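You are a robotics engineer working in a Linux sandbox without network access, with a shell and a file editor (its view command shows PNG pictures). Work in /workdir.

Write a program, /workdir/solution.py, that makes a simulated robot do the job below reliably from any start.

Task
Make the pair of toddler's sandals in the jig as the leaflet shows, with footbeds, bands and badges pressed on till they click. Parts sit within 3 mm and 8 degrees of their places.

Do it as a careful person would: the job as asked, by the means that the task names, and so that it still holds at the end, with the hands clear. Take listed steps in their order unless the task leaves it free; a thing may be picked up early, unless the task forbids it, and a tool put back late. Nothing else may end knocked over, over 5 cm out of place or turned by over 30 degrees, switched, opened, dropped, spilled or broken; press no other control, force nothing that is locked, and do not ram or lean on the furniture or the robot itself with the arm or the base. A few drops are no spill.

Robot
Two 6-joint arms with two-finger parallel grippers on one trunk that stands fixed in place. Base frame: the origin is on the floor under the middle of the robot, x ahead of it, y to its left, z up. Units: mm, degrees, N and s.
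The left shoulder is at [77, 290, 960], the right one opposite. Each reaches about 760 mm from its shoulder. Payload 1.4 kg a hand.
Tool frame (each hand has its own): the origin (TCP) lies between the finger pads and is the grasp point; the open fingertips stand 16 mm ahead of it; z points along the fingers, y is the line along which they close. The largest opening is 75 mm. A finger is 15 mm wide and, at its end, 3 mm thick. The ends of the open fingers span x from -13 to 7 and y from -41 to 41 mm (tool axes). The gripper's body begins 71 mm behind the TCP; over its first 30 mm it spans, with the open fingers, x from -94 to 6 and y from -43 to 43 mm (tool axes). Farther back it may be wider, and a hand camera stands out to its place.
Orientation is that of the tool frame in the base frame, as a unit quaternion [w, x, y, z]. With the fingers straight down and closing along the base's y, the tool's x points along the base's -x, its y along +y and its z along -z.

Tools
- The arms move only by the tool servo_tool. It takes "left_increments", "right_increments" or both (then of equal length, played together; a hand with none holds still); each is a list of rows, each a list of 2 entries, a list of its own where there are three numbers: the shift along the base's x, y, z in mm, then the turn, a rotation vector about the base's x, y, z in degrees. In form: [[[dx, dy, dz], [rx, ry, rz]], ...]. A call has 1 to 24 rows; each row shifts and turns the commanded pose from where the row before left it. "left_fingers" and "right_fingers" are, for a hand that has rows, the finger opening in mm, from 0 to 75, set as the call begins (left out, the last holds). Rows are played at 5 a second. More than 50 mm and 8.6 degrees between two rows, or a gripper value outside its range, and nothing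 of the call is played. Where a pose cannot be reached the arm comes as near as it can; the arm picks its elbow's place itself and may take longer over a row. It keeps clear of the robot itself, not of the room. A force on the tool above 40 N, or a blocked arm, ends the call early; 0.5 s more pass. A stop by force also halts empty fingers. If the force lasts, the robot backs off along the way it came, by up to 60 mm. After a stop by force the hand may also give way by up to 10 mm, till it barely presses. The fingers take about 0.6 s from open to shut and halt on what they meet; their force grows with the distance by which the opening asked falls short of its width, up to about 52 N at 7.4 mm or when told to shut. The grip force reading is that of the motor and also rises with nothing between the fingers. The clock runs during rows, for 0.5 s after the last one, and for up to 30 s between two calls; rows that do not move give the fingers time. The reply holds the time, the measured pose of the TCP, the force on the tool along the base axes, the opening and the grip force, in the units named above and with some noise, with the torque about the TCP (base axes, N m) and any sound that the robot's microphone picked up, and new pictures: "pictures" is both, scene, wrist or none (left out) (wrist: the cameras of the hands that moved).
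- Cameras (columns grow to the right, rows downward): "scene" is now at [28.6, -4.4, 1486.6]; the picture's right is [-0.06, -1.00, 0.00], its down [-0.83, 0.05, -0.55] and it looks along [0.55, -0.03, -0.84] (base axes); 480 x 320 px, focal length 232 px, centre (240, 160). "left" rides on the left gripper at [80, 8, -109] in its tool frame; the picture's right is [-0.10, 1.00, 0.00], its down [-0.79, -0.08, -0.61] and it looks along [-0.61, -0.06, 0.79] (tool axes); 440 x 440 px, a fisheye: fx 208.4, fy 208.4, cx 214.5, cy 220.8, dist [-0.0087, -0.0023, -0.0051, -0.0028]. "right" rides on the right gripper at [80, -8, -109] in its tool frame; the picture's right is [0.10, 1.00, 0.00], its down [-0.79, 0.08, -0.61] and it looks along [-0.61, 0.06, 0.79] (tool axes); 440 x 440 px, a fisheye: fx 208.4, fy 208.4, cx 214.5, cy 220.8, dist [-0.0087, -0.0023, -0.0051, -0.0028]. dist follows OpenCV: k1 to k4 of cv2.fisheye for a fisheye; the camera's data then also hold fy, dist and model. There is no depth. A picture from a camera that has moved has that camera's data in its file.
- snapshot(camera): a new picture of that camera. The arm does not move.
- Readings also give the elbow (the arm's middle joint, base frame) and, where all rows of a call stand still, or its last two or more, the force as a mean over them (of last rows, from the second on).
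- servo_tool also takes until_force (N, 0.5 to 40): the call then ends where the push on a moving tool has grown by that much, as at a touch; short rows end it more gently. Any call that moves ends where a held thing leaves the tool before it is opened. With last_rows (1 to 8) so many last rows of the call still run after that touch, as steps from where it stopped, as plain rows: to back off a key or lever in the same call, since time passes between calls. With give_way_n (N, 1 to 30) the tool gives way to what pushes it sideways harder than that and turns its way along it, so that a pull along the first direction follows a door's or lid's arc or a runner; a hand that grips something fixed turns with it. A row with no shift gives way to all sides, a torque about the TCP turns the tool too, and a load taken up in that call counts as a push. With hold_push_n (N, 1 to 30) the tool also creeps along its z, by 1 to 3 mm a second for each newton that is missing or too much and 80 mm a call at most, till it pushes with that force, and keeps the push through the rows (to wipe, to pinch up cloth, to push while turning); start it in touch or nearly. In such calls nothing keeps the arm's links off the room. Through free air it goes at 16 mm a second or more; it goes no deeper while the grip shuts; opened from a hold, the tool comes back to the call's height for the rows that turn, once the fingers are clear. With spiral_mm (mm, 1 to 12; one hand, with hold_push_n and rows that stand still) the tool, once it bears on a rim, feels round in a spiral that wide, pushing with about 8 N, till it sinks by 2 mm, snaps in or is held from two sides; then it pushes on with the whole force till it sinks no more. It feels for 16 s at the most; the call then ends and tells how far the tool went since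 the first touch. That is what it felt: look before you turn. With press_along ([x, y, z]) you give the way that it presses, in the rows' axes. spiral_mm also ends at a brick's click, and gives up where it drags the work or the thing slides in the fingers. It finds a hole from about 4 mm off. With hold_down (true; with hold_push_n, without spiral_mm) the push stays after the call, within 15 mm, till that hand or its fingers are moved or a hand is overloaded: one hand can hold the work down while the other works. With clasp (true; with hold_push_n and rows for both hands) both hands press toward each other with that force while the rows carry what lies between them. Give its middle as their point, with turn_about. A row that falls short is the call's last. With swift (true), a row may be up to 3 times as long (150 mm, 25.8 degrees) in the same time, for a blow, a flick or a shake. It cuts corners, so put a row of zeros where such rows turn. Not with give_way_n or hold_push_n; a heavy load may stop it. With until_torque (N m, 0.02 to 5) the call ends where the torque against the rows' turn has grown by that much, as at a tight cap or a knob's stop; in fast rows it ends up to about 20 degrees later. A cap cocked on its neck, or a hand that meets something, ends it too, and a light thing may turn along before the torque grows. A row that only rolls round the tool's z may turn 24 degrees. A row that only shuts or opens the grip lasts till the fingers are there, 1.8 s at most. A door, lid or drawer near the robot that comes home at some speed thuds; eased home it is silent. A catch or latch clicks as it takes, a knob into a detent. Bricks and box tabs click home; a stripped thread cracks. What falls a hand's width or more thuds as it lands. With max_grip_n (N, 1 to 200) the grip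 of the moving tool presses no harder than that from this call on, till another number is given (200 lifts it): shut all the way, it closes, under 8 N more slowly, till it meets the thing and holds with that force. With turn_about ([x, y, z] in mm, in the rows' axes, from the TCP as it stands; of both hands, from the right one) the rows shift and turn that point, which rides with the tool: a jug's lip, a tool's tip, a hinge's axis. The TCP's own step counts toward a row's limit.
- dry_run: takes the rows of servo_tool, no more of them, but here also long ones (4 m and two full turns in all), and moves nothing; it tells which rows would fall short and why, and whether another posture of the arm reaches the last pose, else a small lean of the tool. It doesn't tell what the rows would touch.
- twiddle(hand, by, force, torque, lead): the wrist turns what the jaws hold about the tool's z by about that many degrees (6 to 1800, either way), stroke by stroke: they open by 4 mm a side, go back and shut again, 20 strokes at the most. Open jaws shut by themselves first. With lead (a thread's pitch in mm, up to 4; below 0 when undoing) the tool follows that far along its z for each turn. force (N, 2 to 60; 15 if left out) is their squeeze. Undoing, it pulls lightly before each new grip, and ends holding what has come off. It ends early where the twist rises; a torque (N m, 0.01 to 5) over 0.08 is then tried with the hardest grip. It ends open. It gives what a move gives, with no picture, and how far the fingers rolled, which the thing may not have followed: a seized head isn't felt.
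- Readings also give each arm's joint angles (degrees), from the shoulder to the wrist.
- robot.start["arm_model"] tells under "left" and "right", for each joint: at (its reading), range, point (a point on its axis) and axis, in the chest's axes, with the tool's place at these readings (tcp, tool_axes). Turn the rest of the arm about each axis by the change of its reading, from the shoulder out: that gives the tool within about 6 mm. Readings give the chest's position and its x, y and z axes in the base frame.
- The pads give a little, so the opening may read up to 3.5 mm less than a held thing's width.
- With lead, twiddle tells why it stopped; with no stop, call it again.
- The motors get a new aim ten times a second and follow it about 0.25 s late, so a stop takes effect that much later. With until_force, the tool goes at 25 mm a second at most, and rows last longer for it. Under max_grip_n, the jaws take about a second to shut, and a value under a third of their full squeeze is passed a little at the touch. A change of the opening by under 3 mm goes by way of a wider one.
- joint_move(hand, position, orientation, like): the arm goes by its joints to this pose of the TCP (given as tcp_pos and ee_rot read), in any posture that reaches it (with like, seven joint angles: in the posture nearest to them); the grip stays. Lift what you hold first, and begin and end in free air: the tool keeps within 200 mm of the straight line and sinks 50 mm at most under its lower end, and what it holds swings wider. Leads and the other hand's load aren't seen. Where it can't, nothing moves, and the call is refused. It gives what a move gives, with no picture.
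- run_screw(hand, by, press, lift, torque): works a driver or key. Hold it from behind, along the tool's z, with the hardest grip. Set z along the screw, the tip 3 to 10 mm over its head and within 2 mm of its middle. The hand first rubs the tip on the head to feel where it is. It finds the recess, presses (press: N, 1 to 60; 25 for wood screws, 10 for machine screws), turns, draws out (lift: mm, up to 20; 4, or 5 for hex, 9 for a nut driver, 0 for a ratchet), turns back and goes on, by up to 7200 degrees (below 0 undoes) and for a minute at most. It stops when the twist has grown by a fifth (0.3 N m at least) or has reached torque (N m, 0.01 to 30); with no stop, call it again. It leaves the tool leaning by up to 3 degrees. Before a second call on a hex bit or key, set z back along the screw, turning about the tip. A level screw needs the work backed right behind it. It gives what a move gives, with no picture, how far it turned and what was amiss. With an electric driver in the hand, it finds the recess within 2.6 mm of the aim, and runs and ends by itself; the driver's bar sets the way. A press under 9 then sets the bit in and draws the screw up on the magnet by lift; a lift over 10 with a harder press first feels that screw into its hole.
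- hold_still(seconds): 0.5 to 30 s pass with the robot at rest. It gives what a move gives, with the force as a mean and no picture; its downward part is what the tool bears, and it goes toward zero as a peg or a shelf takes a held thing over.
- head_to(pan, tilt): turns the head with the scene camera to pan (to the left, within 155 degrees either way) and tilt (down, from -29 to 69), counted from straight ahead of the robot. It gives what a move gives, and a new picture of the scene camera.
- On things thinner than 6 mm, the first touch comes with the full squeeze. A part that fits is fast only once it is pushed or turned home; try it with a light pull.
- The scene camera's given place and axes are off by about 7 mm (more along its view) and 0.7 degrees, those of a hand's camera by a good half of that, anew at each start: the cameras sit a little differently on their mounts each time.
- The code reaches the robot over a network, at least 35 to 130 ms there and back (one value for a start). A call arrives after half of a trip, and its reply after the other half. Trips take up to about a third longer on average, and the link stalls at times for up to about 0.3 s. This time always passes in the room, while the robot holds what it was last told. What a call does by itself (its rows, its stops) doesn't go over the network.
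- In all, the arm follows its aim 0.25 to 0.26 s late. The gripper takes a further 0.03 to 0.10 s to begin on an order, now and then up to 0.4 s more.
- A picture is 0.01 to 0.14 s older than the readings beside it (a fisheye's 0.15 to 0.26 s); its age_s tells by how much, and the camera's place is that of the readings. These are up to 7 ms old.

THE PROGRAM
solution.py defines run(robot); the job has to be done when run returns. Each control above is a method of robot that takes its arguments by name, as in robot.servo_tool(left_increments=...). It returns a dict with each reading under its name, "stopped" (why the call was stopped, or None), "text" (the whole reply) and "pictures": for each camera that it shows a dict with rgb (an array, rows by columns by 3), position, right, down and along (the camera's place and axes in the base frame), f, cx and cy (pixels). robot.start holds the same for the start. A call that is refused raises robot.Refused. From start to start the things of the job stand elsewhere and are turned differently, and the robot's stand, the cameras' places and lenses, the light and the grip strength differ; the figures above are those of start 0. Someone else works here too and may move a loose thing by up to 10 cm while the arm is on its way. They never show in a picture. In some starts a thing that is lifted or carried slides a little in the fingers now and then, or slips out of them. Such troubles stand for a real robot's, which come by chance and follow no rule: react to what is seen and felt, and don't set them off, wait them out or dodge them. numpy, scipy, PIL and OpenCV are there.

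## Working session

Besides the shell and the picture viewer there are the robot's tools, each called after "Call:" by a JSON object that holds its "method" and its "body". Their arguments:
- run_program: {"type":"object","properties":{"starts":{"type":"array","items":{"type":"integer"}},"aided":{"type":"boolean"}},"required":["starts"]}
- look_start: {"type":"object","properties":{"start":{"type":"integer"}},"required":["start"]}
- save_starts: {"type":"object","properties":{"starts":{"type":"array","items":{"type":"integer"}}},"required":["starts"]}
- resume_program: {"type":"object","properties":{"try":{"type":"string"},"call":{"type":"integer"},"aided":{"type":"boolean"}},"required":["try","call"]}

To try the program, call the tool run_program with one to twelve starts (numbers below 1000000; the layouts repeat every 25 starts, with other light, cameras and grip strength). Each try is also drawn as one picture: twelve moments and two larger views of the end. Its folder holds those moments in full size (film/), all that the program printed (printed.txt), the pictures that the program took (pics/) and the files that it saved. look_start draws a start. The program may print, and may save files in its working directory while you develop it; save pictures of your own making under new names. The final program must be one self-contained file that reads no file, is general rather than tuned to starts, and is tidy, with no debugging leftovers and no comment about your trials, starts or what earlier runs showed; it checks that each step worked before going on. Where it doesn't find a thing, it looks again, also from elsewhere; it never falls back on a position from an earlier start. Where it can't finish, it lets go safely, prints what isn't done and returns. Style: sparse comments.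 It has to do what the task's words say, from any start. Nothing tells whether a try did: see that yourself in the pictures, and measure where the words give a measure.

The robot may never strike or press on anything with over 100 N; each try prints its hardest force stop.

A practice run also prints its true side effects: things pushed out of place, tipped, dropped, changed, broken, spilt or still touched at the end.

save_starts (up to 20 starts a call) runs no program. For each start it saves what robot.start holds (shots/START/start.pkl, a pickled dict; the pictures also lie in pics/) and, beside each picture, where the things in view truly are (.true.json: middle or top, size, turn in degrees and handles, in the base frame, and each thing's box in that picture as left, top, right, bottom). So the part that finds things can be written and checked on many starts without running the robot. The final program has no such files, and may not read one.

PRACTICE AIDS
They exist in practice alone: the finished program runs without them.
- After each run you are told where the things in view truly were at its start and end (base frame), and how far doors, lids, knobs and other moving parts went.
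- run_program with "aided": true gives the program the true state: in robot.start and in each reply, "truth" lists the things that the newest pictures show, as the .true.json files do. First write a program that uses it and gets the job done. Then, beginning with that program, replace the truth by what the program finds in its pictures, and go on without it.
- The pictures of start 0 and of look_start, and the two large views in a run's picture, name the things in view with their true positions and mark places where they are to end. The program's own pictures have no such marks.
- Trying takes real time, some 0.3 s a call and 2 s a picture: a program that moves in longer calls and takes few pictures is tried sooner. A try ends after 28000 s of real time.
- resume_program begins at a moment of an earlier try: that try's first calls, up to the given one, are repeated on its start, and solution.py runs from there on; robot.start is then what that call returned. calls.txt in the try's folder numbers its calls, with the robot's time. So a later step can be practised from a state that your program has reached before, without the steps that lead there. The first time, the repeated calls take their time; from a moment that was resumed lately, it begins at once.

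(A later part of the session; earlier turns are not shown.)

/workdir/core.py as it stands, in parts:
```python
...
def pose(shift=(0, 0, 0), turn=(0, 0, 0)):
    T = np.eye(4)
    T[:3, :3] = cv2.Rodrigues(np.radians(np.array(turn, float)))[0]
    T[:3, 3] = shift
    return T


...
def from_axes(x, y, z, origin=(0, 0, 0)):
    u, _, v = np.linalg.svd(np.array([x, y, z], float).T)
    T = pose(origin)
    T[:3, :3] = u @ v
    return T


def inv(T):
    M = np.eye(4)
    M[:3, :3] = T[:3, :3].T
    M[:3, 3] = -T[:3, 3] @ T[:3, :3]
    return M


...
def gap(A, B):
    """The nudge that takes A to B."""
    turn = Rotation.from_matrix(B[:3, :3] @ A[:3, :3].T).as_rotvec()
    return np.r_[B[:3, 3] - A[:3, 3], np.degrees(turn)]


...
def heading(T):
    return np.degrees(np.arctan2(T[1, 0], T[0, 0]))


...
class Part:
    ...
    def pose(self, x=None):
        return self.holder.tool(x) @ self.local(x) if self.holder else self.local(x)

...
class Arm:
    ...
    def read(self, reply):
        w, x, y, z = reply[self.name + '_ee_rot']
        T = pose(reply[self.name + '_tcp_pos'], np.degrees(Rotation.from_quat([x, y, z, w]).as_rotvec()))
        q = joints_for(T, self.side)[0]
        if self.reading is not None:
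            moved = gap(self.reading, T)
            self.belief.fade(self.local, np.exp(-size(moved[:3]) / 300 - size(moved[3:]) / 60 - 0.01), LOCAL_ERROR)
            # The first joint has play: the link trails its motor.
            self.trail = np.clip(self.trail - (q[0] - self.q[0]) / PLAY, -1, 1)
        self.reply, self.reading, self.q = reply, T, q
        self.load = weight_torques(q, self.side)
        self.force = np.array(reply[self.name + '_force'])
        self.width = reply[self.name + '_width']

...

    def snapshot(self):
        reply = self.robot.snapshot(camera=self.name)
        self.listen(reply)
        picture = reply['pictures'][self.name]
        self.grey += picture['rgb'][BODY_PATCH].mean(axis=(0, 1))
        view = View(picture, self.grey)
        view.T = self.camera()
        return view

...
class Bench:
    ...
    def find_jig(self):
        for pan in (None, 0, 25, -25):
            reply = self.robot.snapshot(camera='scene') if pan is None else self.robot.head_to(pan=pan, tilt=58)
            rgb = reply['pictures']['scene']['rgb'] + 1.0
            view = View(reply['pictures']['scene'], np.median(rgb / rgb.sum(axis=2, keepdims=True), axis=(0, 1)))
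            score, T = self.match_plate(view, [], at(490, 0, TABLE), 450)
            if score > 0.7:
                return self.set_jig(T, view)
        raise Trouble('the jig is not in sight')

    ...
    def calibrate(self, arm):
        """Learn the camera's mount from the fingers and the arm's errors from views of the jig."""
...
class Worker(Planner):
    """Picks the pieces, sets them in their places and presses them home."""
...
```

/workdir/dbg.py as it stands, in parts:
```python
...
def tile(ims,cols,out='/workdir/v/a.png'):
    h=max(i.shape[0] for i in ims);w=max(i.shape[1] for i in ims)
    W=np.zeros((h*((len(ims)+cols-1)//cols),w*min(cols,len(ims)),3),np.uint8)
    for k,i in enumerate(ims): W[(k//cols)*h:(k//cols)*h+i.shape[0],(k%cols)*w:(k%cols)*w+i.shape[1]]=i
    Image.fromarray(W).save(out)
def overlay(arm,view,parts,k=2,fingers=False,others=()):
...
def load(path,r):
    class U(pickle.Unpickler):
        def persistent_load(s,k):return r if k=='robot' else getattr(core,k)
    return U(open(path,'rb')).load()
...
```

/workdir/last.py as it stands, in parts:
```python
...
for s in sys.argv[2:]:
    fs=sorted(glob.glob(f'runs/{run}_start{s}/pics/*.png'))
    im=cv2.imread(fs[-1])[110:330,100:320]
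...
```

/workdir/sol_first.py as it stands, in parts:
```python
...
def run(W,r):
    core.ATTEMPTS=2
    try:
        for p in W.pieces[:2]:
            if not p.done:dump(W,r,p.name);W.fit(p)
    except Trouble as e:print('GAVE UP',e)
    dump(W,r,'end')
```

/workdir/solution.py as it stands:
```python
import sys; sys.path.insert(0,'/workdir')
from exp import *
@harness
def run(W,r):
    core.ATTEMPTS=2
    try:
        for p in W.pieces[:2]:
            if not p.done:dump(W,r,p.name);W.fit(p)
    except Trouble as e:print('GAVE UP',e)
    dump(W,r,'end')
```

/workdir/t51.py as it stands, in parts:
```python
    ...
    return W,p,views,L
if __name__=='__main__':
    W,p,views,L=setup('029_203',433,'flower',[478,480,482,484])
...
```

Call:
{"method": "run_program", "body": {"starts": [346,348], "aided": true}}

```text
start 346: the program ran to its end; ended at 236 s after 112 calls; force stops 0; side effects: none; picture: runs/042_start346/film.png
truly, at the start (base frame, mm): left sandal sole middle [521.0, 233.0, 752.0], turned -92.0 degrees; heel cushion middle [585.0, 383.0, 748.0], turned -151.0 degrees; squeaker middle [590.0, 430.0, 748.0], turned 5.0 degrees; light module middle [358.0, 312.0, 748.0], turned 113.0 degrees; right sandal sole middle [514.0, -124.0, 752.0], turned 67.0 degrees; heel cushion middle [554.0, -436.0, 748.0], turned 78.0 degrees; squeaker middle [298.0, -87.0, 748.0], turned -119.0 degrees; light module middle [309.0, -241.0, 748.0], turned 54.0 degrees; left sandal footbed middle [474.0, 394.0, 747.0], turned -163.0 degrees; orange low sandal band middle [332.0, 143.0, 763.0], turned 66.0 degrees; teal high sandal band middle [313.0, 478.0, 769.0], turned 160.0 degrees; yellow star badge middle [315.0, 19.0, 759.0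], turned -90.0 degrees; right sandal footbed middle [507.0, -280.0, 747.0], turned -88.0 degrees; teal low sandal band middle [346.0, -318.0, 763.0], turned 27.0 degrees; purple flower badge middle [315.0, 80.0, 759.0], turned -90.0 degrees; leaflet middle [757.0, 90.0, 873.0], turned -93.0 degrees
truly, at the end (base frame, mm): left sandal sole middle [492.0, 112.0, 764.0], turned -90.0 degrees; heel cushion middle [585.0, 383.0, 748.0], turned -151.0 degrees; squeaker middle [590.0, 430.0, 748.0], turned 5.0 degrees; right sandal sole middle [492.0, -12.0, 764.0], turned -90.0 degrees; heel cushion middle [554.0, -436.0, 748.0], turned 78.0 degrees; squeaker middle [298.0, -87.0, 748.0], turned -119.0 degrees; light module middle [309.0, -241.0, 748.0], turned 54.0 degrees; left sandal footbed middle [474.0, 394.0, 747.0], turned -163.0 degrees; orange low sandal band middle [332.0, 143.0, 763.0], turned 66.0 degrees; teal high sandal band middle [313.0, 478.0, 769.0], turned 160.0 degrees; right sandal footbed middle [507.0, -280.0, 747.0], turned -88.0 degrees; teal low sandal band middle [346.0, -318.0, 763.0], turned 27.0 degrees; orange high sandal band middle [742.0, -185.0, 769.0], turned 55.0 degrees; sealer handle middle [330.0, -500.0, 751.0], turned -90.0 degrees; leaflet middle [757.0, 90.0, 873.0], turned -93.0 degrees; timer module middle [327.0, -600.0, 757.0], turned -90.0 degrees

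start 348: the program ran to its end; ended at 197 s after 94 calls; force stops 0; side effects: none; picture: runs/042_start348/film.png
truly, at the start (base frame, mm): left sandal sole middle [490.0, 135.0, 752.0], turned -95.0 degrees; heel cushion middle [565.0, 418.0, 748.0], turned -164.0 degrees; squeaker middle [358.0, 262.0, 748.0], turned 48.0 degrees; light module middle [436.0, 302.0, 748.0], turned 69.0 degrees; right sandal sole middle [506.0, -249.0, 752.0], turned -85.0 degrees; heel cushion middle [308.0, -319.0, 748.0], turned -45.0 degrees; squeaker middle [478.0, -433.0, 748.0], turned 151.0 degrees; light module middle [552.0, -476.0, 748.0], turned 124.0 degrees; left sandal footbed middle [573.0, 289.0, 747.0], turned 98.0 degrees; orange low sandal band middle [333.0, 121.0, 763.0], turned -30.0 degrees; teal high sandal band middle [291.0, 283.0, 769.0], turned 66.0 degrees; yellow star badge middle [315.0, -81.0, 759.0], turned -90.0 degrees; right sandal footbed middle [510.0, -363.0, 747.0], turned -88.0 degrees; teal low sandal band middle [333.0, -246.0, 763.0], turned -74.0 degrees; orange high sandal band middle [369.0, -405.0, 769.0], turned -138.0 degrees; purple flower badge middle [315.0, -20.0, 759.0], turned -90.0 degrees
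truly, at the end (base frame, mm): left sandal sole middle [492.0, 12.0, 764.0], turned -90.0 degrees; heel cushion middle [565.0, 418.0, 748.0], turned -164.0 degrees; light module middle [436.0, 302.0, 748.0], turned 69.0 degrees; right sandal sole middle [492.0, -113.0, 764.0], turned -91.0 degrees; heel cushion middle [308.0, -319.0, 748.0], turned -45.0 degrees; squeaker middle [478.0, -433.0, 748.0], turned 151.0 degrees; light module middle [552.0, -476.0, 748.0], turned 124.0 degrees; left sandal footbed middle [573.0, 289.0, 747.0], turned 98.0 degrees; orange low sandal band middle [333.0, 121.0, 763.0], turned -30.0 degrees; teal high sandal band middle [291.0, 283.0, 769.0], turned 66.0 degrees; yellow star badge middle [315.0, -81.0, 759.0], turned -90.0 degrees; right sandal footbed middle [510.0, -363.0, 747.0], turned -88.0 degrees; teal low sandal band middle [333.0, -246.0, 763.0], turned -74.0 degrees; leaflet middle [727.0, -106.0, 873.0], turned -91.0 degrees
```

```bash
cd /workdir && for s in 346 348; do cut -c1-200 runs/042_start$s/out.txt | grep -v '^survey' | head -60; echo; head -70 runs/041_start$s/calls.txt | tr '\n' ';' | sed 's/servo_tool/m/g; s/snapshot/S/g'; echo; head -70 runs/042_start$s/calls.txt | tr '\n' ';' | sed 's/servo_tool/m/g; s/snapshot/S/g'; echo; done
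```

```text
began 09:04:41 /workdir/runs/042_start346
== checkpoint 48 left sole
plan left sole left 12 64.5 5 False
confirm left sole 1.0 [537.83 232.61 748.91] tint (np.float64(1.0), np.float32(0.6608602))
confirm left sole 0.98 [538.11 232.64 748.88] tint (np.float64(0.951048951048951), np.float32(0.5088744))
grip 64.8 64.5 [-0.66  0.06  0.39 -0.07  0.05 -0.21]
refit left sole 0.96 None [-0.17 -0.08  0.   -0.05 -0.22  0.28]
watch {'jig': 0.85, 'rim': 0.73} [-0.6  -0.51  0.18 -0.06  0.04  0.03]
refit left sole 0.97 None [-0.17 -0.08  0.01 -0.05 -0.21  0.28]
watch {'jig': 0.75, 'rim': 0.73} [ 0.06 -0.23  0.12 -0.09  0.01 -0.11]
   near 0 [0.2  0.07 8.8  0.   0.02 0.17]
   # 64 stopped in row 10 (left hand): force
   # 65 stopped in row 6 (left hand): force
   miss [ 0.85 -0.39 -0.32  0.01  0.02  0.14] -0.28 [0.  0.2 2.1] 0 2.09
refit left sole 0.97 None [-0.17 -0.08  0.   -0.05 -0.21  0.28]
watch {'jig': 0.88, 'rim': 0.71} [-0.19 -0.23  0.19 -0.09  0.03  0.09]
watch {'jig': 0.83, 'rim': 0.68} [-0.76  0.72 -0.64  0.08  0.06  0.12]
refit left sole 0.99 None [-0.74 -0.22 -0.33 -0.    0.16  0.26]
inspect left sole 0.99 1.03 [-0.74 -0.22 -0.33 -0.    0.16  0.26]
== checkpoint 69 right sole
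plan right sole right 12 64.5 5 (array([ 398.76, -180.16,  740.  ]), -60, 0)
confirm right sole 0.99 [ 537.45 -126.35  748.9 ] tint (np.float64(1.0), np.float32(0.7636663))
confirm right sole 0.99 [ 537.32 -126.22  748.9 ] tint (np.float64(1.0), np.float32(0.6538374))
grip 65.2 64.5 [ 0.18  0.79  0.75 -0.12  0.33 -0.07]
refit right sole 0.97 None [ 0.23 -0.1   0.    0.58  0.01  0.23]
watch {'jig': 1.0, 'rim': 1.0, 'left sole': 1.0} [-0.35  0.31 -0.44 -0.17 -0.09  0.25]
   # 81 stopped in row 8 (right hand): force
   # 82 stopped in row 4 (right hand): force
plan right sole left 20 64.5 5 False
confirm right sole 1.0 [ 396.21 -173.74  749.02] tint (np.float64(1.0), np.float32(0.63446206))
confirm right sole 1.0 [ 396.09 -173.72  749.01] tint (np.float64(1.0), np.float32(0.5494576))
grip 64.8 64.5 [-0.91  1.83 -0.23 -0.09  0.01  0.01]
refit right sole 0.83 None [-1.01  0.07  0.05  0.42  0.13  0.07]
watch {'jig': 0.94, 'rim': 0.83, 'left sole': 1.0} [-0.18  0.25 -0.84 -0.13  0.04  0.11]
refit right sole 0.9 None [-1.01  0.07  0.05  0.42  0.13  0.07]
watch {'jig': 0.95, 'rim': 0.86, 'left sole': 1.0} [ 0.1   0.11 -0.42 -0.16 -0.03  0.1 ]
   near 0 [ 0.2  -0.82  8.3  -0.2  -0.01 -0.24]
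   # 106 stopped in row 5 (left hand): force
   # 107 stopped in row 8 (left hand): force
   # 108 stopped in row 6 (left hand): force
   miss [ 0.33  0.15 -0.35  0.14  0.01 -0.13] -0.26 [-4.3  3.2  0.2] 0 2.38
refit right sole 0.94 None [-1.01  0.07  0.05  0.42  0.13  0.07]
watch {'jig': 0.95, 'rim': 0.93, 'left sole': 0.98} [ 0.06 -0.09 -0.06 -0.23 -0.09 -0.04]
watch {'jig': 0.94, 'rim': 0.87, 'left sole': 1.0} [ 0.71  1.14 -0.47 -0.14 -0.16  0.15]
refit right sole 0.98 None [ 0.28 -0.26  0.02 -0.08  0.12 -0.31]
inspect right sole 0.98 0.8 [ 0.28 -0.26  0.02 -0.08  0.12 -0.31]
== checkpoint 112 end
ended 09:07:57 cpu 34.404327032

1 2.6 s m;2 7.9 s m;3 8.0 s S;4 9.7 s m;5 13.1 s m;6 18.6 s m;7 18.7 s S;8 24.3 s m;9 24.4 s S;10 30.6 s m;11 30.7 s S;12 34.4 s m;13 34.5 s S;14 38.6 s m;15 38.7 s S;16 44.2 s m;17 44.3 s S;18 50.0 s m;19 51.0 s m;20 55.7 s m;21 55.8 s S;22 60.8 s m;23 60.9 s S;24 67.1 s m;25 67.2 s S;26 71.6 s m;27 71.7 s S;28 75.7 s m;29 75.8 s S;30 79.8 s m;31 79.9 s S;32 85.2 s m;33 85.2 s S;34 90.0 s m;35 90.1 s S;36 94.2 s m;37 94.3 s S;38 98.9 s m;39 99.0 s S;40 107.0 s m;41 112.0 s m;42 112.1 s S;43 118.7 s m;44 118.8 s S;45 124.0 s m;46 124.1 s S;47 128.4 s m;48 128.6 s S;49 134.8 s m;50 139.1 s m;51 139.1 s S;52 141.4 s m;53 141.6 s S;54 143.2 s m;55 144.4 s m;56 145.9 s m;57 147.1 s m;58 150.2 s m;59 150.2 s S;60 152.1 s m;61 152.2 s S;62 153.6 s m;63 154.8 s m;64 156.5 s m;65 158.2 s m;66 158.3 s S;67 159.6 s m;68 160.9 s m;69 162.1 s m;70 163.2 s m;
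1 2.6 s m;2 7.9 s m;3 8.0 s S;4 9.6 s m;5 13.1 s m;6 18.6 s m;7 18.7 s S;8 24.2 s m;9 24.3 s S;10 30.6 s m;11 30.6 s S;12 34.4 s m;13 34.5 s S;14 39.5 s m;15 39.6 s S;16 45.0 s m;17 45.1 s S;18 50.8 s m;19 52.4 s m;20 57.1 s m;21 57.2 s S;22 61.8 s m;23 61.8 s S;24 67.1 s m;25 67.2 s S;26 71.7 s m;27 71.8 s S;28 76.6 s m;29 76.7 s S;30 81.5 s m;31 81.6 s S;32 85.8 s m;33 85.9 s S;34 90.5 s m;35 90.5 s S;36 94.4 s m;37 94.5 s S;38 98.6 s m;39 98.7 s S;40 106.0 s m;41 111.0 s m;42 111.1 s S;43 117.7 s m;44 117.8 s S;45 122.7 s m;46 122.8 s S;47 127.0 s m;48 127.1 s S;49 133.2 s m;50 137.4 s m;51 137.5 s S;52 139.6 s m;53 139.7 s S;54 141.0 s m;55 142.6 s m;56 143.8 s m;57 145.3 s m;58 146.5 s m;59 149.8 s m;60 150.0 s S;61 151.9 s m;62 152.0 s S;63 153.4 s m;64 156.0 s m;65 157.8 s m;66 157.9 s S;67 159.2 s m;68 160.6 s m;69 160.7 s S;70 167.6 s m;
began 09:04:41 /workdir/runs/042_start348
== checkpoint 48 left sole
plan left sole left 12 64.5 5 False
confirm left sole 0.12 [498.6  123.06 749.01] tint (np.float64(1.0), np.float32(0.0))
resight left sole [(np.float64(0.87), np.float64(2.15), array([480.75, 206.44, 740.  ]))]
confirm left sole 0.96 [473.   207.12 748.95] tint (np.float64(0.9370629370629371), np.float32(0.6656894))
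the left sole has been moved
plan left sole left 12 64.5 5 False
confirm left sole 1.0 [473.23 207.49 748.9 ] tint (np.float64(1.0), np.float32(0.7003018))
confirm left sole 1.0 [473.17 207.61 748.89] tint (np.float64(0.9300699300699301), np.float32(0.5757228))
grip 64.7 64.5 [-0.1   0.5   1.22  0.08 -0.14  0.32]
refit left sole 0.93 None [-0.69 -0.13 -0.23 -0.2  -0.06 -0.29]
watch {'jig': 0.92, 'rim': 0.74} [-0.78 -0.45 -0.59  0.15  0.17  0.01]
refit left sole 0.93 None [-0.69 -0.14 -0.23 -0.21 -0.06 -0.3 ]
watch {'jig': 0.58, 'rim': 0.72} [-0.51 -0.68 -0.34  0.12  0.13 -0.21]
   near 0 [ 0.28  0.23 10.   -0.05 -0.2   0.04]
   # 67 stopped in row 6 (left hand): force
   # 68 stopped in row 7 (left hand): force
   # 69 stopped in row 6 (left hand): force
   miss [-0.2  -0.9  -0.41 -0.75  0.44 -0.14] 0.52 [ 1.9 -1.2  2. ] 0 1.09
refit left sole 0.94 None [-0.69 -0.13 -0.23 -0.21 -0.06 -0.3 ]
watch {'jig': 0.85, 'rim': 0.7} [ 0.25 -0.58 -0.35  0.06 -0.   -0.26]
watch {'jig': 0.83, 'rim': 0.73} [-0.43 -0.6  -1.14  0.06  0.05 -0.44]
refit left sole 1.0 None [ 0.47 -0.6  -0.1   0.01  0.15 -0.31]
inspect left sole 1.0 1.19 [ 0.47 -0.6  -0.1   0.01  0.15 -0.31]
== checkpoint 73 right sole
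plan right sole right 12 64.5 5 False
confirm right sole 0.99 [ 509.53 -248.95  748.91] tint (np.float64(1.0), np.float32(0.59755373))
confirm right sole 0.98 [ 509.61 -249.2   748.89] tint (np.float64(0.9020979020979021), np.float32(0.48259237))
grip 64.4 64.5 [ 0.03 -0.73 -0.27 -0.14  0.05  0.18]
refit right sole 0.97 None [-0.52 -0.   -0.09  0.12 -0.01 -0.04]
watch {'jig': 0.84, 'rim': 0.8, 'left sole': 1.0} [-2.79 -0.84 -0.93 -0.06  0.34  0.  ]
refit right sole 0.99 None [-0.51  0.01 -0.09  0.14  0.    0.01]
watch {'jig': 0.82, 'rim': 0.89, 'left sole': 1.0} [-2.49 -0.89 -0.95 -0.02  0.26  0.08]
   near 0 [-0.48 -0.58  8.05 -0.14  0.04 -0.13]
   # 89 stopped in row 9 (right hand): force
   # 90 stopped in row 6 (right hand): force
   miss [ 0.15 -0.33 -0.52 -0.15 -0.08 -0.11] -0.37 [-0.2  0.9  0.7] 0 2.29
refit right sole 0.99 None [-0.51  0.01 -0.09  0.14  0.    0.  ]
watch {'jig': 0.76, 'rim': 0.93, 'left sole': 1.0} [-2.29 -0.87 -1.05 -0.    0.18  0.03]
watch {'jig': 0.81, 'rim': 0.91, 'left sole': 1.0} [-2.72 -1.96 -1.49 -0.12  0.2   0.  ]
refit right sole 0.98 None [-0.04 -0.22 -0.55  0.03  0.11 -0.29]
inspect right sole 0.98 0.94 [-0.04 -0.22 -0.55  0.03  0.11 -0.29]
== checkpoint 94 end
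ended 09:07:32 cpu 34.141593913

1 3.2 s m;2 7.5 s m;3 7.6 s S;4 9.6 s m;5 12.6 s m;6 17.8 s m;7 17.9 s S;8 23.5 s m;9 23.6 s S;10 27.4 s m;11 27.6 s S;12 33.4 s m;13 33.5 s S;14 37.3 s m;15 37.5 s S;16 41.6 s m;17 41.8 s S;18 47.4 s m;19 52.0 s m;20 52.1 s S;21 56.9 s m;22 57.0 s S;23 61.1 s m;24 61.2 s S;25 66.6 s m;26 66.8 s S;27 71.1 s m;28 71.2 s S;29 76.2 s m;30 76.4 s S;31 80.7 s m;32 80.8 s S;33 87.4 s m;34 87.5 s S;35 91.5 s m;36 91.6 s S;37 96.1 s m;38 96.2 s S;39 103.4 s m;40 107.7 s m;41 107.8 s S;42 115.5 s m;43 115.7 s S;44 121.4 s m;45 121.5 s S;46 125.5 s m;47 125.6 s S;48 132.9 s m;49 137.0 s m;50 137.1 s S;51 139.3 s m;52 139.4 s S;53 141.1 s m;54 142.7 s m;55 143.9 s m;56 147.2 s m;57 147.3 s S;58 149.2 s m;59 149.3 s S;60 150.7 s m;61 151.9 s m;62 153.6 s m;63 156.0 s m;64 157.5 s m;65 157.6 s S;66 158.6 s m;67 160.1 s m;68 160.2 s S;69 165.3 s m;70 169.8 s m;
1 3.2 s m;2 7.5 s m;3 7.6 s S;4 9.5 s m;5 12.6 s m;6 17.8 s m;7 17.9 s S;8 22.7 s m;9 22.8 s S;10 26.5 s m;11 26.6 s S;12 31.6 s m;13 31.8 s S;14 35.1 s m;15 35.2 s S;16 40.7 s m;17 40.8 s S;18 46.5 s m;19 47.6 s m;20 52.2 s m;21 52.3 s S;22 57.1 s m;23 57.2 s S;24 61.2 s m;25 61.4 s S;26 66.8 s m;27 66.9 s S;28 71.1 s m;29 71.2 s S;30 76.3 s m;31 76.4 s S;32 80.7 s m;33 80.8 s S;34 86.7 s m;35 86.8 s S;36 90.6 s m;37 90.7 s S;38 94.9 s m;39 95.0 s S;40 101.9 s m;41 106.4 s m;42 106.5 s S;43 113.3 s m;44 113.4 s S;45 118.4 s m;46 118.5 s S;47 122.2 s m;48 122.4 s S;49 129.4 s m;50 133.5 s m;51 133.7 s S;52 135.6 s m;53 138.6 s m;54 138.7 s S;55 140.7 s m;56 140.8 s S;57 142.2 s m;58 143.8 s m;59 145.0 s m;60 146.6 s m;61 147.8 s m;62 151.7 s m;63 151.8 s S;64 153.7 s m;65 153.8 s S;66 155.2 s m;67 157.0 s m;68 159.2 s m;69 161.1 s m;70 161.3 s S;
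```

```bash
cd /workdir && cp sol_final_040.py solution.py; cat runs/041_start346/pics/010_right.json; echo; cat runs/041_start346/pics/004_scene.json; echo; ls runs/042_start346/pics | head -12; cat src/a_geom.py | sed -n 1,160p
```

```text
{"position": [369.4, -66.5, 975.9], "right": [-0.6853, 0.7273, -0.0361], "down": [0.3022, 0.3293, 0.8946], "along": [0.6625, 0.6023, -0.4455], "f": 208.4, "cx": 214.5, "cy": 220.8, "fy": 208.4, "dist": [-0.0087, -0.0023, -0.0051, -0.0028], "model": "fisheye", "age_s": 0.179}
{"position": [21.2, 13.5, 1480.4], "right": [0.1964, -0.9805, 0.0], "down": [-0.8634, -0.173, -0.4739], "along": [0.4647, 0.0931, -0.8806], "f": 228.9, "cx": 240.0, "cy": 160.0, "age_s": 0.022}
000_left.json
000_left.png
000_right.json
000_right.png
000_scene.json
000_scene.png
004_scene.json
004_scene.png
010_right.json
010_right.png
013_right.json
013_right.png
"""Assemble a pair of toddler's sandals in the jig.

The world frame is fixed to the jig. One Kalman filter holds the errors of both
arms and the poses of all parts; it is fed with model edges found in the hand
cameras' pictures. Lengths are in mm, angles in degrees, poses are 4x4 matrices.
"""
import collections
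import copy
import functools
import itertools

import cv2
import numpy as np
from scipy import ndimage
from scipy.optimize import linear_sum_assignment
from scipy.spatial import ConvexHull
from scipy.spatial.transform import Rotation

TABLE = 740.0
EYE = np.eye(4)
UP = np.array([0.0, 0.0, 1.0])


class Trouble(Exception):
    """A step did not work; the caller may try again."""


# ---------------------------------------------------------------- geometry

def pose(shift=(0, 0, 0), turn=(0, 0, 0)):
    T = np.eye(4)
    T[:3, :3] = cv2.Rodrigues(np.radians(np.array(turn, float)))[0]
    T[:3, 3] = shift
    return T


def at(x, y, z, yaw=0.0):
    return pose((x, y, z), (0, 0, yaw))


def from_axes(x, y, z, origin=(0, 0, 0)):
    u, _, v = np.linalg.svd(np.array([x, y, z], float).T)
    T = pose(origin)
    T[:3, :3] = u @ v
    return T


def inv(T):
    M = np.eye(4)
    M[:3, :3] = T[:3, :3].T
    M[:3, 3] = -T[:3, 3] @ T[:3, :3]
    return M


def put(T, points):
    return np.asarray(points) @ T[:3, :3].T + T[:3, 3]


def nudge(T, step):
    """Shift by step[:3] and turn about the own origin by step[3:], in the parent's axes."""
    M = pose(turn=step[3:]) @ T
    M[:3, 3] = T[:3, 3] + step[:3]
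    return M


def lifted(T, height):
    return at(0, 0, height) @ T


def gap(A, B):
    """The nudge that takes A to B."""
    turn = Rotation.from_matrix(B[:3, :3] @ A[:3, :3].T).as_rotvec()
    return np.r_[B[:3, 3] - A[:3, 3], np.degrees(turn)]


def size(v):
    return np.sqrt(np.sum(np.square(v), axis=-1))


def unit(v):
    return v / (size(v)[..., None] + 1e-12)


def dot(a, b):
    return np.sum(a * b, axis=-1)


def ramp(x, low, high):
    return np.clip((x - low) / (high - low), 0, 1)


def wrap(angle, period=360):
    return (angle + period / 2) % period - period / 2


def heading(T):
    return np.degrees(np.arctan2(T[1, 0], T[0, 0]))


def tilt_of(T):
    return np.degrees(np.arccos(np.clip(T[2, 2], -1, 1)))


def dragged(T, handle, centre, gyration, step):
    """Where a thing at T ends when a point of it is pulled a short way: it trails like a cart."""
    point, lever = put(T, handle), put(T, handle) - put(T, centre)
    turn = np.degrees(np.cross(lever, step)[2] / (dot(lever[:2], lever[:2]) + gyration ** 2))
    return at(*(point + step), turn) @ pose(-point) @ T


def hand_pose(point, yaw, lean, roll=0.0):
    """Fingers down, camera behind; lean tips the fingers forward about their closing axis."""
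    return at(*point, yaw) @ pose(turn=(0, -lean, 0)) @ pose(turn=(roll, 0, 0)) @ pose(turn=(0, 180, 0))


# ---------------------------------------------------------------- kinematics

JOINT_RANGE = np.array([[-148, 173], [-88, 118], [2, 175], [-88, 88], [2, 178], [-118, 118]])
LINK_MASS = np.array([1.4, 1.0, 0.45, 0.4, 0.8])
FLIP = pose(turn=(0, 180, 0))


def chain(q, side):
    """Frames of the six joints and of the tool; side is 1 (left) or -1 (right)."""
    links = (((60, 300 * side, 960), (0, 0, -side * q[0])), ((20, 0, 0), (0, q[1], 0)),
             ((0, 0, 264), (0, q[2] - 90, 0)), ((245, 0, 60), (0, q[3] - 90, 0)),
             ((0, 0, -74), (side * (q[4] - 90), 0, 0)), ((0, 0, 0), (0, 0, side * q[5])),
             ((-44, 0, -166.3), (0, 180, 0)))
    return list(itertools.accumulate((pose(*link) for link in links), np.matmul))


def joints_for(T, side):
    """Joint angles for a tool pose, and the distance from shoulder to wrist (516 at most)."""
    w = put(T, (-44, 0, -166.3)) - (60, 300 * side, 960)
    azimuth = np.arctan2(w[1], w[0])
    M = at(0, 0, 0, -np.degrees(azimuth)) @ T @ FLIP
    tilt, pitch = np.arcsin(np.clip(-M[1, 2], -1, 1)), np.arctan2(M[0, 2], M[2, 2])
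    out, up = np.hypot(w[0], w[1]) - 20 + 74 * np.sin(pitch), w[2] + 74 * np.cos(pitch)
    span, fore = np.hypot(out, up), np.hypot(245, 60)
    bend = np.arccos(np.clip((span ** 2 - 264 ** 2 - fore ** 2) / (2 * 264 * fore), -1, 1))
    q2 = np.arctan2(out, up) - np.arctan2(fore * np.sin(bend), 264 + fore * np.cos(bend))
    q3 = bend + np.arctan2(60, 245)
    q = [-side * azimuth, q2, q3, pitch - q2 - q3 + np.pi, side * tilt + np.pi / 2,
         side * np.arctan2(M[1, 0], M[1, 1])]
    return np.degrees(q), span


def joint_axes(frames, side):
    return np.array([sign * T[:3, k] for T, k, sign in zip(frames, (2, 1, 1, 1, 0, 2), (-side, 1, 1, 1, side, side))])


def weight_torques(q, side):
    frames = chain(q, side)
    p, axes = np.array([T[:3, 3] for T in frames]), joint_axes(frames, side)
    centres = np.vstack([(p[1:4] + p[2:5]) / 2, p[4], put(frames[6], (-40, 0, -100))])
    return np.array([0.0] + [-0.00981 * LINK_MASS[j - 1:] @ np.cross(axes[j], centres[j - 1:] - p[j])[:, 2]
                             for j in range(1, 6)])
```

```bash
cd /workdir && cat > unaid.py <<'E'
"""replay the calibration of a try that has only its pictures"""
from dbg import *
import json,re
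def pic(f):
    d=json.load(open(f[:-4]+'.json'));d['rgb']=np.array(Image.open(f).convert('RGB'));return d
def camT(d):return from_axes(d['right'],d['down'],d['along'],d['position'])
S0=pickle.load(open('/workdir/shots/0/start.pkl','rb'))
def readT(o,n):
    w,x,y,z=o[n+'_ee_rot'];return pose(o[n+'_tcp_pos'],np.degrees(Rotation.from_quat([x,y,z,w]).as_rotvec()))
NOM={n:inv(readT(S0,n))@camT(S0['pictures'][n]) for n in('left','right')}
def reply_for(n,d,width=74.9):
    T=camT(d)@inv(NOM[n]);x,y,z,w=Rotation.from_matrix(T[:3,:3]).as_quat()
    return {n+'_ee_rot':[w,x,y,z],n+'_tcp_pos':T[:3,3],n+'_force':[0,0,0],n+'_width':width,'pictures':{n:d}}
class Pics:
    Refused=RuntimeError
    def __init__(s,run):
        d='/workdir/runs/'+run.replace('_','_start')
        fs=sorted(glob.glob(d+'/pics/*.png'),key=lambda f:int(os.path.basename(f).split('_')[0]))
        s.start={'pictures':{}}
        for f in fs[:3]:
            n=f.split('_')[-1][:-4];p=pic(f)
            if n!='scene':o=reply_for(n,p);o.pop('pictures');s.start.update(o)
            s.start['pictures'][n]=p
        s.fs=fs[3:];s.i=0
    def snapshot(s,camera):
        f=s.fs[s.i];assert camera in f,(camera,f);s.i+=1;s.last=f
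        return {'pictures':{camera:pic(f)}}
def worker(run):
    r=Pics(run);W=Worker(r)
    def go(arm,T,**k):
        if T is arm.rest:return
        f=r.fs[r.i];assert arm.name in f,(arm.name,f);arm.read(reply_for(arm.name,pic(f)))
    W.go=go;W.find_jig();return W,r
if __name__=='__main__':
    W,r=worker(sys.argv[1]);ims=[];tr=core.track
    print('jig',W.jig[:3,3],heading(W.jig))
    def spy(arm,view,parts,*a,**k):
        tr(arm,view,parts,*a,**k);x=W.belief.x
        print(os.path.basename(r.last),[p.share and round(p.share,2) for p in parts],'stand',x[arm.stand],'zero',x[arm.zero],'mount',x[arm.mount],'local',x[arm.local][:3])
        if len(parts)==2:ims.append(overlay(arm,view,W.fixed,1,True))
    core.track=spy
    mp=W.match_plate
    def m2(*a):
        o=mp(*a);print('match_plate',o[0],gap(o[1],W.jig));return o
    W.match_plate=m2
    for a in W.arms[::-1]:W.calibrate(a)
    tile(ims,4)
E
export OMP_NUM_THREADS=1; python3 unaid.py 041_346; python3 unaid.py 042_346 2>&1 | tail -32; python3 unaid.py 041_346 >/dev/null
```

```text
jig [511.53  47.64 739.4 ] 1.0
010_right.png [] stand [-0. -0. -0. -0. -0. -0.] zero [-0. -0. -0. -0. -0. -0.] mount [-3.27 -2.09  0.21  0.14 -0.08 -0.13] local [-0. -0. -0.]
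match_plate 0 [511.53  47.64 739.4    0.     0.     1.  ]
010_right.png [np.float64(0.96)] stand [21.62 -6.92  4.25 -0.09  0.86  2.84] zero [-0.56  0.53 -0.14  0.33 -0.39 -2.9 ] mount [-3.3  -2.18  0.2   0.12 -0.07 -0.16] local [ 0.08 -0.02  0.02]
010_right.png [None, np.float64(1.0)] stand [22.53 -8.5   4.69 -0.1   0.83  2.7 ] zero [-0.39  0.58 -0.13  0.27 -0.4  -2.85] mount [-3.29 -2.18  0.21  0.12 -0.07 -0.16] local [ 0.08 -0.03  0.02]
013_right.png [] stand [22.56 -8.4   4.66 -0.1   0.83  2.69] zero [-0.39  0.59 -0.13  0.27 -0.39 -2.84] mount [-3.24 -2.28  0.07  0.1  -0.09 -0.18] local [ 0.02 -0.01  0.  ]
013_right.png [np.float64(0.78)] stand [20.21 -7.98  4.3  -0.13  0.5   1.86] zero [-0.76  2.01 -2.66  1.82 -0.99 -4.05] mount [-3.22 -2.48  0.05  0.05 -0.11 -0.24] local [ 0.04  0.6  -0.35]
013_right.png [np.float64(1.0), None] stand [19.31 -7.58  6.07 -0.06  0.43  1.9 ] zero [-0.82  2.39 -2.95  1.85 -0.95 -4.07] mount [-3.19 -2.5   0.05  0.05 -0.13 -0.24] local [ 0.01  0.65 -0.39]
016_right.png [np.float64(0.85)] stand [21.04 -4.92  5.34  0.04  0.2   1.92] zero [-0.93  1.98 -2.55  2.12 -1.19 -4.14] mount [-3.14 -2.4   0.09  0.07 -0.15 -0.21] local [-0.33  0.63  0.31]
016_right.png [None, np.float64(1.0)] stand [20.74 -4.54  7.11  0.03  0.28  1.98] zero [-0.92  2.06 -2.25  1.73 -1.13 -4.08] mount [-3.11 -2.39  0.14  0.08 -0.18 -0.22] local [-0.35  0.88  0.2 ]
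018_right.png [np.float64(0.87)] stand [22.61 -3.63 -0.89 -0.07  0.48  1.87] zero [-0.83  0.78 -1.18  1.86 -1.08 -4.18] mount [-3.04 -2.47  0.12  0.06 -0.22 -0.24] local [-0.41 -0.49 -0.76]
018_right.png [None, np.float64(0.96)] stand [22.88 -3.82 -1.23 -0.06  0.48  1.83] zero [-0.79  0.77 -1.22  1.93 -1.07 -4.17] mount [-3.06 -2.5   0.1   0.05 -0.21 -0.25] local [-0.39 -0.44 -0.77]
021_right.png [np.float64(0.9)] stand [23.7  -2.44 -0.6   0.11  0.45  1.74] zero [-0.81  0.71 -0.91  1.92 -0.98 -4.27] mount [-3.11 -2.55  0.05  0.04 -0.18 -0.26] local [ 0.8  -0.04  0.69]
021_right.png [None, np.float64(1.0)] stand [23.62 -2.41 -0.6   0.11  0.45  1.71] zero [-0.82  0.7  -0.89  1.9  -0.98 -4.27] mount [-3.14 -2.68  0.07  0.01 -0.17 -0.3 ] local [ 0.81 -0.03  0.67]
024_right.png [np.float64(0.95)] stand [24.01 -1.51  0.47  0.23  0.28  1.67] zero [-0.82  0.77 -0.89  1.98 -1.03 -4.3 ] mount [-3.21 -2.71  0.02 -0.   -0.13 -0.31] local [-1.16  1.53  0.17]
024_right.png [None, None] stand [23.99 -1.52  0.49  0.23  0.28  1.67] zero [-0.83  0.77 -0.89  1.97 -1.03 -4.3 ] mount [-3.21 -2.73  0.04 -0.   -0.13 -0.32] local [-1.16  1.53  0.18]
030_left.png [] stand [-0. -0. -0. -0. -0. -0.] zero [-0. -0. -0.  0. -0. -0.] mount [-1.43  0.18  3.95 -0.04  0.11 -0.04] local [-0. -0. -0.]
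match_plate 0 [511.53  47.64 739.4    0.     0.     1.  ]
030_left.png [np.float64(0.25)] stand [ 1.27 -4.95  4.07 -0.1   0.4  -0.06] zero [ 0.79 -0.03  0.    0.38 -1.42  0.25] mount [-1.44  0.19  3.95 -0.03  0.12 -0.04] local [ 0.   -0.02  0.01]
030_left.png [None, None] stand [ 1.27 -4.95  4.07 -0.1   0.4  -0.06] zero [ 0.79 -0.03  0.    0.38 -1.42  0.25] mount [-1.44  0.19  3.95 -0.03  0.12 -0.04] local [ 0.   -0.02  0.01]
033_left.png [] stand [ 1.3  -4.92  4.06 -0.1   0.4  -0.08] zero [ 0.81 -0.03  0.    0.37 -1.42  0.23] mount [-1.46  0.07  3.92 -0.05  0.13 -0.08] local [ 0. -0.  0.]
033_left.png [np.float64(0.27)] stand [-33.74   4.8   -8.     0.86  -0.85   2.27] zero [-0.34 -2.08  1.   -3.35 -3.25 -4.35] mount [-1.66  0.33  3.83  0.01  0.24 -0.01] local [-0.27  0.11 -0.06]
033_left.png [np.float64(0.13), None] stand [-34.44   7.91  -7.64   1.4   -0.87   1.93] zero [-0.3  -1.87  0.66 -3.45 -3.52 -3.89] mount [-1.67  0.32  3.82  0.01  0.25 -0.01] local [-0.25  0.14 -0.01]
036_left.png [np.float64(0.25)] stand [-47.18   6.56  -6.54   1.73   1.16   2.97] zero [ 0.37 -0.66 -1.44 -3.56 -1.79 -5.09] mount [-1.65  0.07  3.65 -0.06  0.27 -0.08] local [-0.34 -1.17  0.22]
036_left.png [None, np.float64(0.04)] stand [-46.02   7.4   -7.15   1.8    1.24   2.95] zero [ 0.48 -0.89 -1.12 -3.68 -1.83 -5.04] mount [-1.59 -0.15  3.76 -0.14  0.24 -0.13] local [-0.24 -1.17  0.19]
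038_left.png [np.float64(0.25)] stand [-48.02   6.18  -3.08   1.34   1.39   3.52] zero [ 0.52 -0.4  -1.16 -4.26 -1.43 -5.6 ] mount [-1.61 -0.17  3.76 -0.14  0.26 -0.13] local [-0.03  0.07 -0.06]
038_left.png [np.float64(0.0), None] stand [-48.21   6.3   -3.39   1.35   1.43   3.52] zero [ 0.52 -0.42 -1.17 -4.25 -1.43 -5.62] mount [-1.57 -0.23  3.84 -0.14  0.22 -0.16] local [-0.03  0.07 -0.06]
041_left.png [np.float64(0.13)] stand [-46.12   6.32  -3.58   1.42   1.38   3.43] zero [ 0.53 -0.68 -0.82 -4.2  -1.55 -5.43] mount [-1.56 -0.24  3.84 -0.15  0.22 -0.16] local [-0.01 -0.18  0.13]
041_left.png [np.float64(0.09), None] stand [-46.16   6.66  -3.98   1.48   1.43   3.45] zero [ 0.54 -0.73 -0.83 -4.21 -1.57 -5.43] mount [-1.54 -0.23  3.92 -0.14  0.2  -0.16] local [ 0.04 -0.17  0.17]
043_left.png [np.float64(0.22)] stand [-46.59   6.72  -4.94   1.46   1.49   3.53] zero [ 0.51 -0.84 -0.87 -4.15 -1.62 -5.5 ] mount [-1.54 -0.22  3.91 -0.14  0.2  -0.16] local [ 0.01 -0.12  0.3 ]
043_left.png [None, None] stand [-46.61   6.73  -5.05   1.46   1.49   3.51] zero [ 0.51 -0.85 -0.87 -4.14 -1.62 -5.49] mount [-1.5  -0.28  3.89 -0.15  0.18 -0.18] local [ 0.01 -0.09  0.29]
jig [511.41  47.56 739.4 ] 1.0
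010_right.png [] stand [-0. -0. -0. -0. -0. -0.] zero [-0. -0. -0. -0. -0. -0.] mount [-3.28 -2.11  0.22  0.13 -0.08 -0.14] local [-0. -0. -0.]
match_plate 0 [511.41  47.56 739.4    0.     0.     1.  ]
010_right.png [np.float64(0.96)] stand [21.5  -6.94  4.37 -0.09  0.86  2.83] zero [-0.56  0.52 -0.13  0.35 -0.42 -2.88] mount [-3.3  -2.2   0.22  0.12 -0.07 -0.16] local [ 0.08 -0.02  0.02]
010_right.png [None, np.float64(1.0)] stand [22.4  -8.41  4.77 -0.09  0.83  2.71] zero [-0.4   0.56 -0.12  0.29 -0.42 -2.83] mount [-3.3  -2.21  0.22  0.11 -0.07 -0.16] local [ 0.08 -0.03  0.02]
013_right.png [] stand [22.39 -8.31  4.76 -0.09  0.83  2.69] zero [-0.4   0.56 -0.11  0.29 -0.41 -2.81] mount [-3.28 -2.35  0.15  0.08 -0.08 -0.2 ] local [ 0.02 -0.01  0.  ]
013_right.png [np.float64(0.78)] stand [20.17 -7.7   3.9  -0.14  0.54  1.91] zero [-0.78  1.82 -2.48  1.78 -1.   -3.97] mount [-3.26 -2.53  0.13  0.04 -0.1  -0.25] local [ 0.05  0.57 -0.32]
013_right.png [np.float64(1.0), None] stand [19.27 -7.22  6.01 -0.04  0.45  1.92] zero [-0.83  2.25 -2.78  1.81 -0.95 -4.02] mount [-3.23 -2.55  0.13  0.03 -0.12 -0.26] local [ 0.01  0.64 -0.37]
016_right.png [np.float64(0.82)] stand [20.7  -4.67  5.93 -0.04  0.17  1.97] zero [-1.04  1.89 -2.32  1.87 -1.28 -4.11] mount [-3.19 -2.46  0.13  0.06 -0.14 -0.23] local [-0.08  0.46  0.37]
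016_right.png [None, np.float64(0.99)] stand [20.33 -4.14  7.23 -0.04  0.23  2.06] zero [-1.07  1.95 -2.12  1.6  -1.24 -4.05] mount [-3.17 -2.46  0.16  0.05 -0.15 -0.23] local [-0.06  0.63  0.29]
018_right.png [np.float64(0.85)] stand [22.06 -3.3   1.46 -0.15  0.38  1.92] zero [-0.97  0.85 -0.98  1.47 -1.25 -4.13] mount [-3.13 -2.61  0.16  0.02 -0.19 -0.27] local [-0.77  0.14 -0.61]
018_right.png [None, np.float64(0.96)] stand [22.42 -3.45  1.04 -0.13  0.38  1.89] zero [-0.93  0.82 -1.01  1.55 -1.24 -4.11] mount [-3.14 -2.64  0.12  0.01 -0.18 -0.29] local [-0.76  0.18 -0.62]
021_right.png [np.float64(0.95)] stand [23.26 -2.34  1.95 -0.02  0.21  1.9 ] zero [-0.91  0.81 -0.88  1.62 -1.27 -4.1 ] mount [-3.22 -2.64  0.05  0.01 -0.12 -0.29] local [-0.78  1.47  0.43]
021_right.png [None, None] stand [23.28 -2.33  2.06 -0.01  0.2   1.89] zero [-0.91  0.81 -0.88  1.62 -1.27 -4.1 ] mount [-3.24 -2.7   0.07  0.   -0.11 -0.3 ] local [-0.78  1.45  0.42]
024_right.png [np.float64(0.92)] stand [23.95 -1.6   2.89  0.08  0.09  1.87] zero [-0.97  0.81 -0.81  1.67 -1.28 -4.15] mount [-3.29 -2.74  0.04 -0.01 -0.08 -0.32] local [ 0.93 -0.64  0.21]
024_right.png [None, np.float64(1.0)] stand [23.9  -1.52  2.78  0.06  0.1   1.84] zero [-0.99  0.78 -0.79  1.66 -1.3  -4.15] mount [-3.28 -2.85  0.03 -0.03 -0.1  -0.35] local [ 1.04 -0.58  0.06]
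030_left.png [] stand [-0. -0. -0. -0. -0. -0.] zero [-0. -0. -0. -0. -0. -0.] mount [-1.42  0.13  3.92 -0.04  0.1  -0.06] local [-0. -0. -0.]
match_plate 0.6795454545454546 [ 47.14 -23.39   0.     0.     0.    -7.  ]
030_left.png [np.float64(0.9)] stand [ 16.77 -14.88  -9.16  -0.41  -1.91  -5.03] zero [-0.23 -2.   -0.56 -1.32  1.41  1.91] mount [-1.37  0.06  3.94 -0.05  0.08 -0.08] local [-0.11  0.03 -0.03]
030_left.png [None, None] stand [ 16.77 -14.88  -9.16  -0.41  -1.91  -5.03] zero [-0.23 -2.   -0.56 -1.32  1.41  1.91] mount [-1.37  0.06  3.94 -0.05  0.08 -0.08] local [-0.11  0.03 -0.03]
032_left.png [] stand [ 16.66 -14.83  -9.24  -0.42  -1.92  -5.03] zero [-0.23 -2.01 -0.57 -1.34  1.42  1.91] mount [-1.46  0.1   3.96 -0.04  0.14 -0.08] local [-0.04  0.01 -0.01]
032_left.png [np.float64(0.84)] stand [  0.42 -20.24   6.23  -0.37  -1.81  -1.71] zero [-2.17 -1.    0.23 -4.05 -0.05 -3.12] mount [-1.42  0.04  3.99 -0.06  0.11 -0.09] local [-0.45 -0.38  0.25]
032_left.png [np.float64(0.97), None] stand [  4.91 -14.33   7.28  -0.26  -1.87  -1.08] zero [-1.4  -0.99  0.38 -4.19 -0.1  -2.95] mount [-1.43  0.03  4.   -0.06  0.11 -0.09] local [-0.44 -0.39  0.31]
035_left.png [np.float64(0.82)] stand [ 1.5  -9.79  3.52 -0.22 -0.6   0.27] zero [-0.82 -0.69 -0.11 -4.74 -0.12 -4.15] mount [-1.29 -0.37  3.7  -0.17  0.08 -0.22] local [-1.08 -2.33 -0.36]
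035_left.png [None, np.float64(0.96)] stand [ -0.29 -12.48   3.94  -0.31  -0.61  -0.14] zero [-1.14 -0.66 -0.14 -4.7  -0.09 -4.11] mount [-1.37 -0.44  3.78 -0.2   0.12 -0.22] local [-1.1  -2.32 -0.22]
037_left.png [np.float64(0.93)] stand [ -3.04 -13.38   2.72  -0.39  -0.44  -0.14] zero [-1.28 -0.54 -0.63 -4.39  0.12 -4.09] mount [-1.36 -0.32  3.81 -0.17  0.11 -0.19] local [-1.51  0.11 -0.37]
037_left.png [np.float64(1.0), np.float64(1.0)] stand [ -3.08 -13.51   2.31  -0.35  -0.4   -0.21] zero [-1.28 -0.64 -0.57 -4.41  0.15 -4.04] mount [-1.36 -0.41  3.79 -0.2   0.11 -0.21] local [-1.54 -0.02 -0.38]
040_left.png [np.float64(0.94)] stand [ -2.86 -12.71   2.4   -0.4   -0.29  -0.01] zero [-1.17 -0.5  -0.64 -4.47  0.08 -4.16] mount [-1.22 -0.53  3.85 -0.23  0.03 -0.25] local [ 0.1  -1.   -0.33]
040_left.png [None, None] stand [ -2.87 -12.75   2.49  -0.41  -0.3   -0.01] zero [-1.17 -0.5  -0.62 -4.49  0.08 -4.17] mount [-1.25 -0.54  3.86 -0.22  0.04 -0.26] local [ 0.09 -1.01 -0.33]
042_left.png [np.float64(0.93)] stand [ -4.76 -13.79   1.85  -0.49  -0.28  -0.08] zero [-1.32 -0.29 -1.11 -4.14  0.16 -4.29] mount [-1.24 -0.61  3.85 -0.24  0.04 -0.28] local [-1.84  0.67 -0.16]
042_left.png [np.float64(1.0), np.float64(1.0)] stand [ -4.87 -13.94   1.03  -0.41  -0.22  -0.16] zero [-1.32 -0.46 -1.02 -4.14  0.18 -4.22] mount [-1.25 -0.69  3.84 -0.26  0.05 -0.3 ] local [-1.89  0.35 -0.06]
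```

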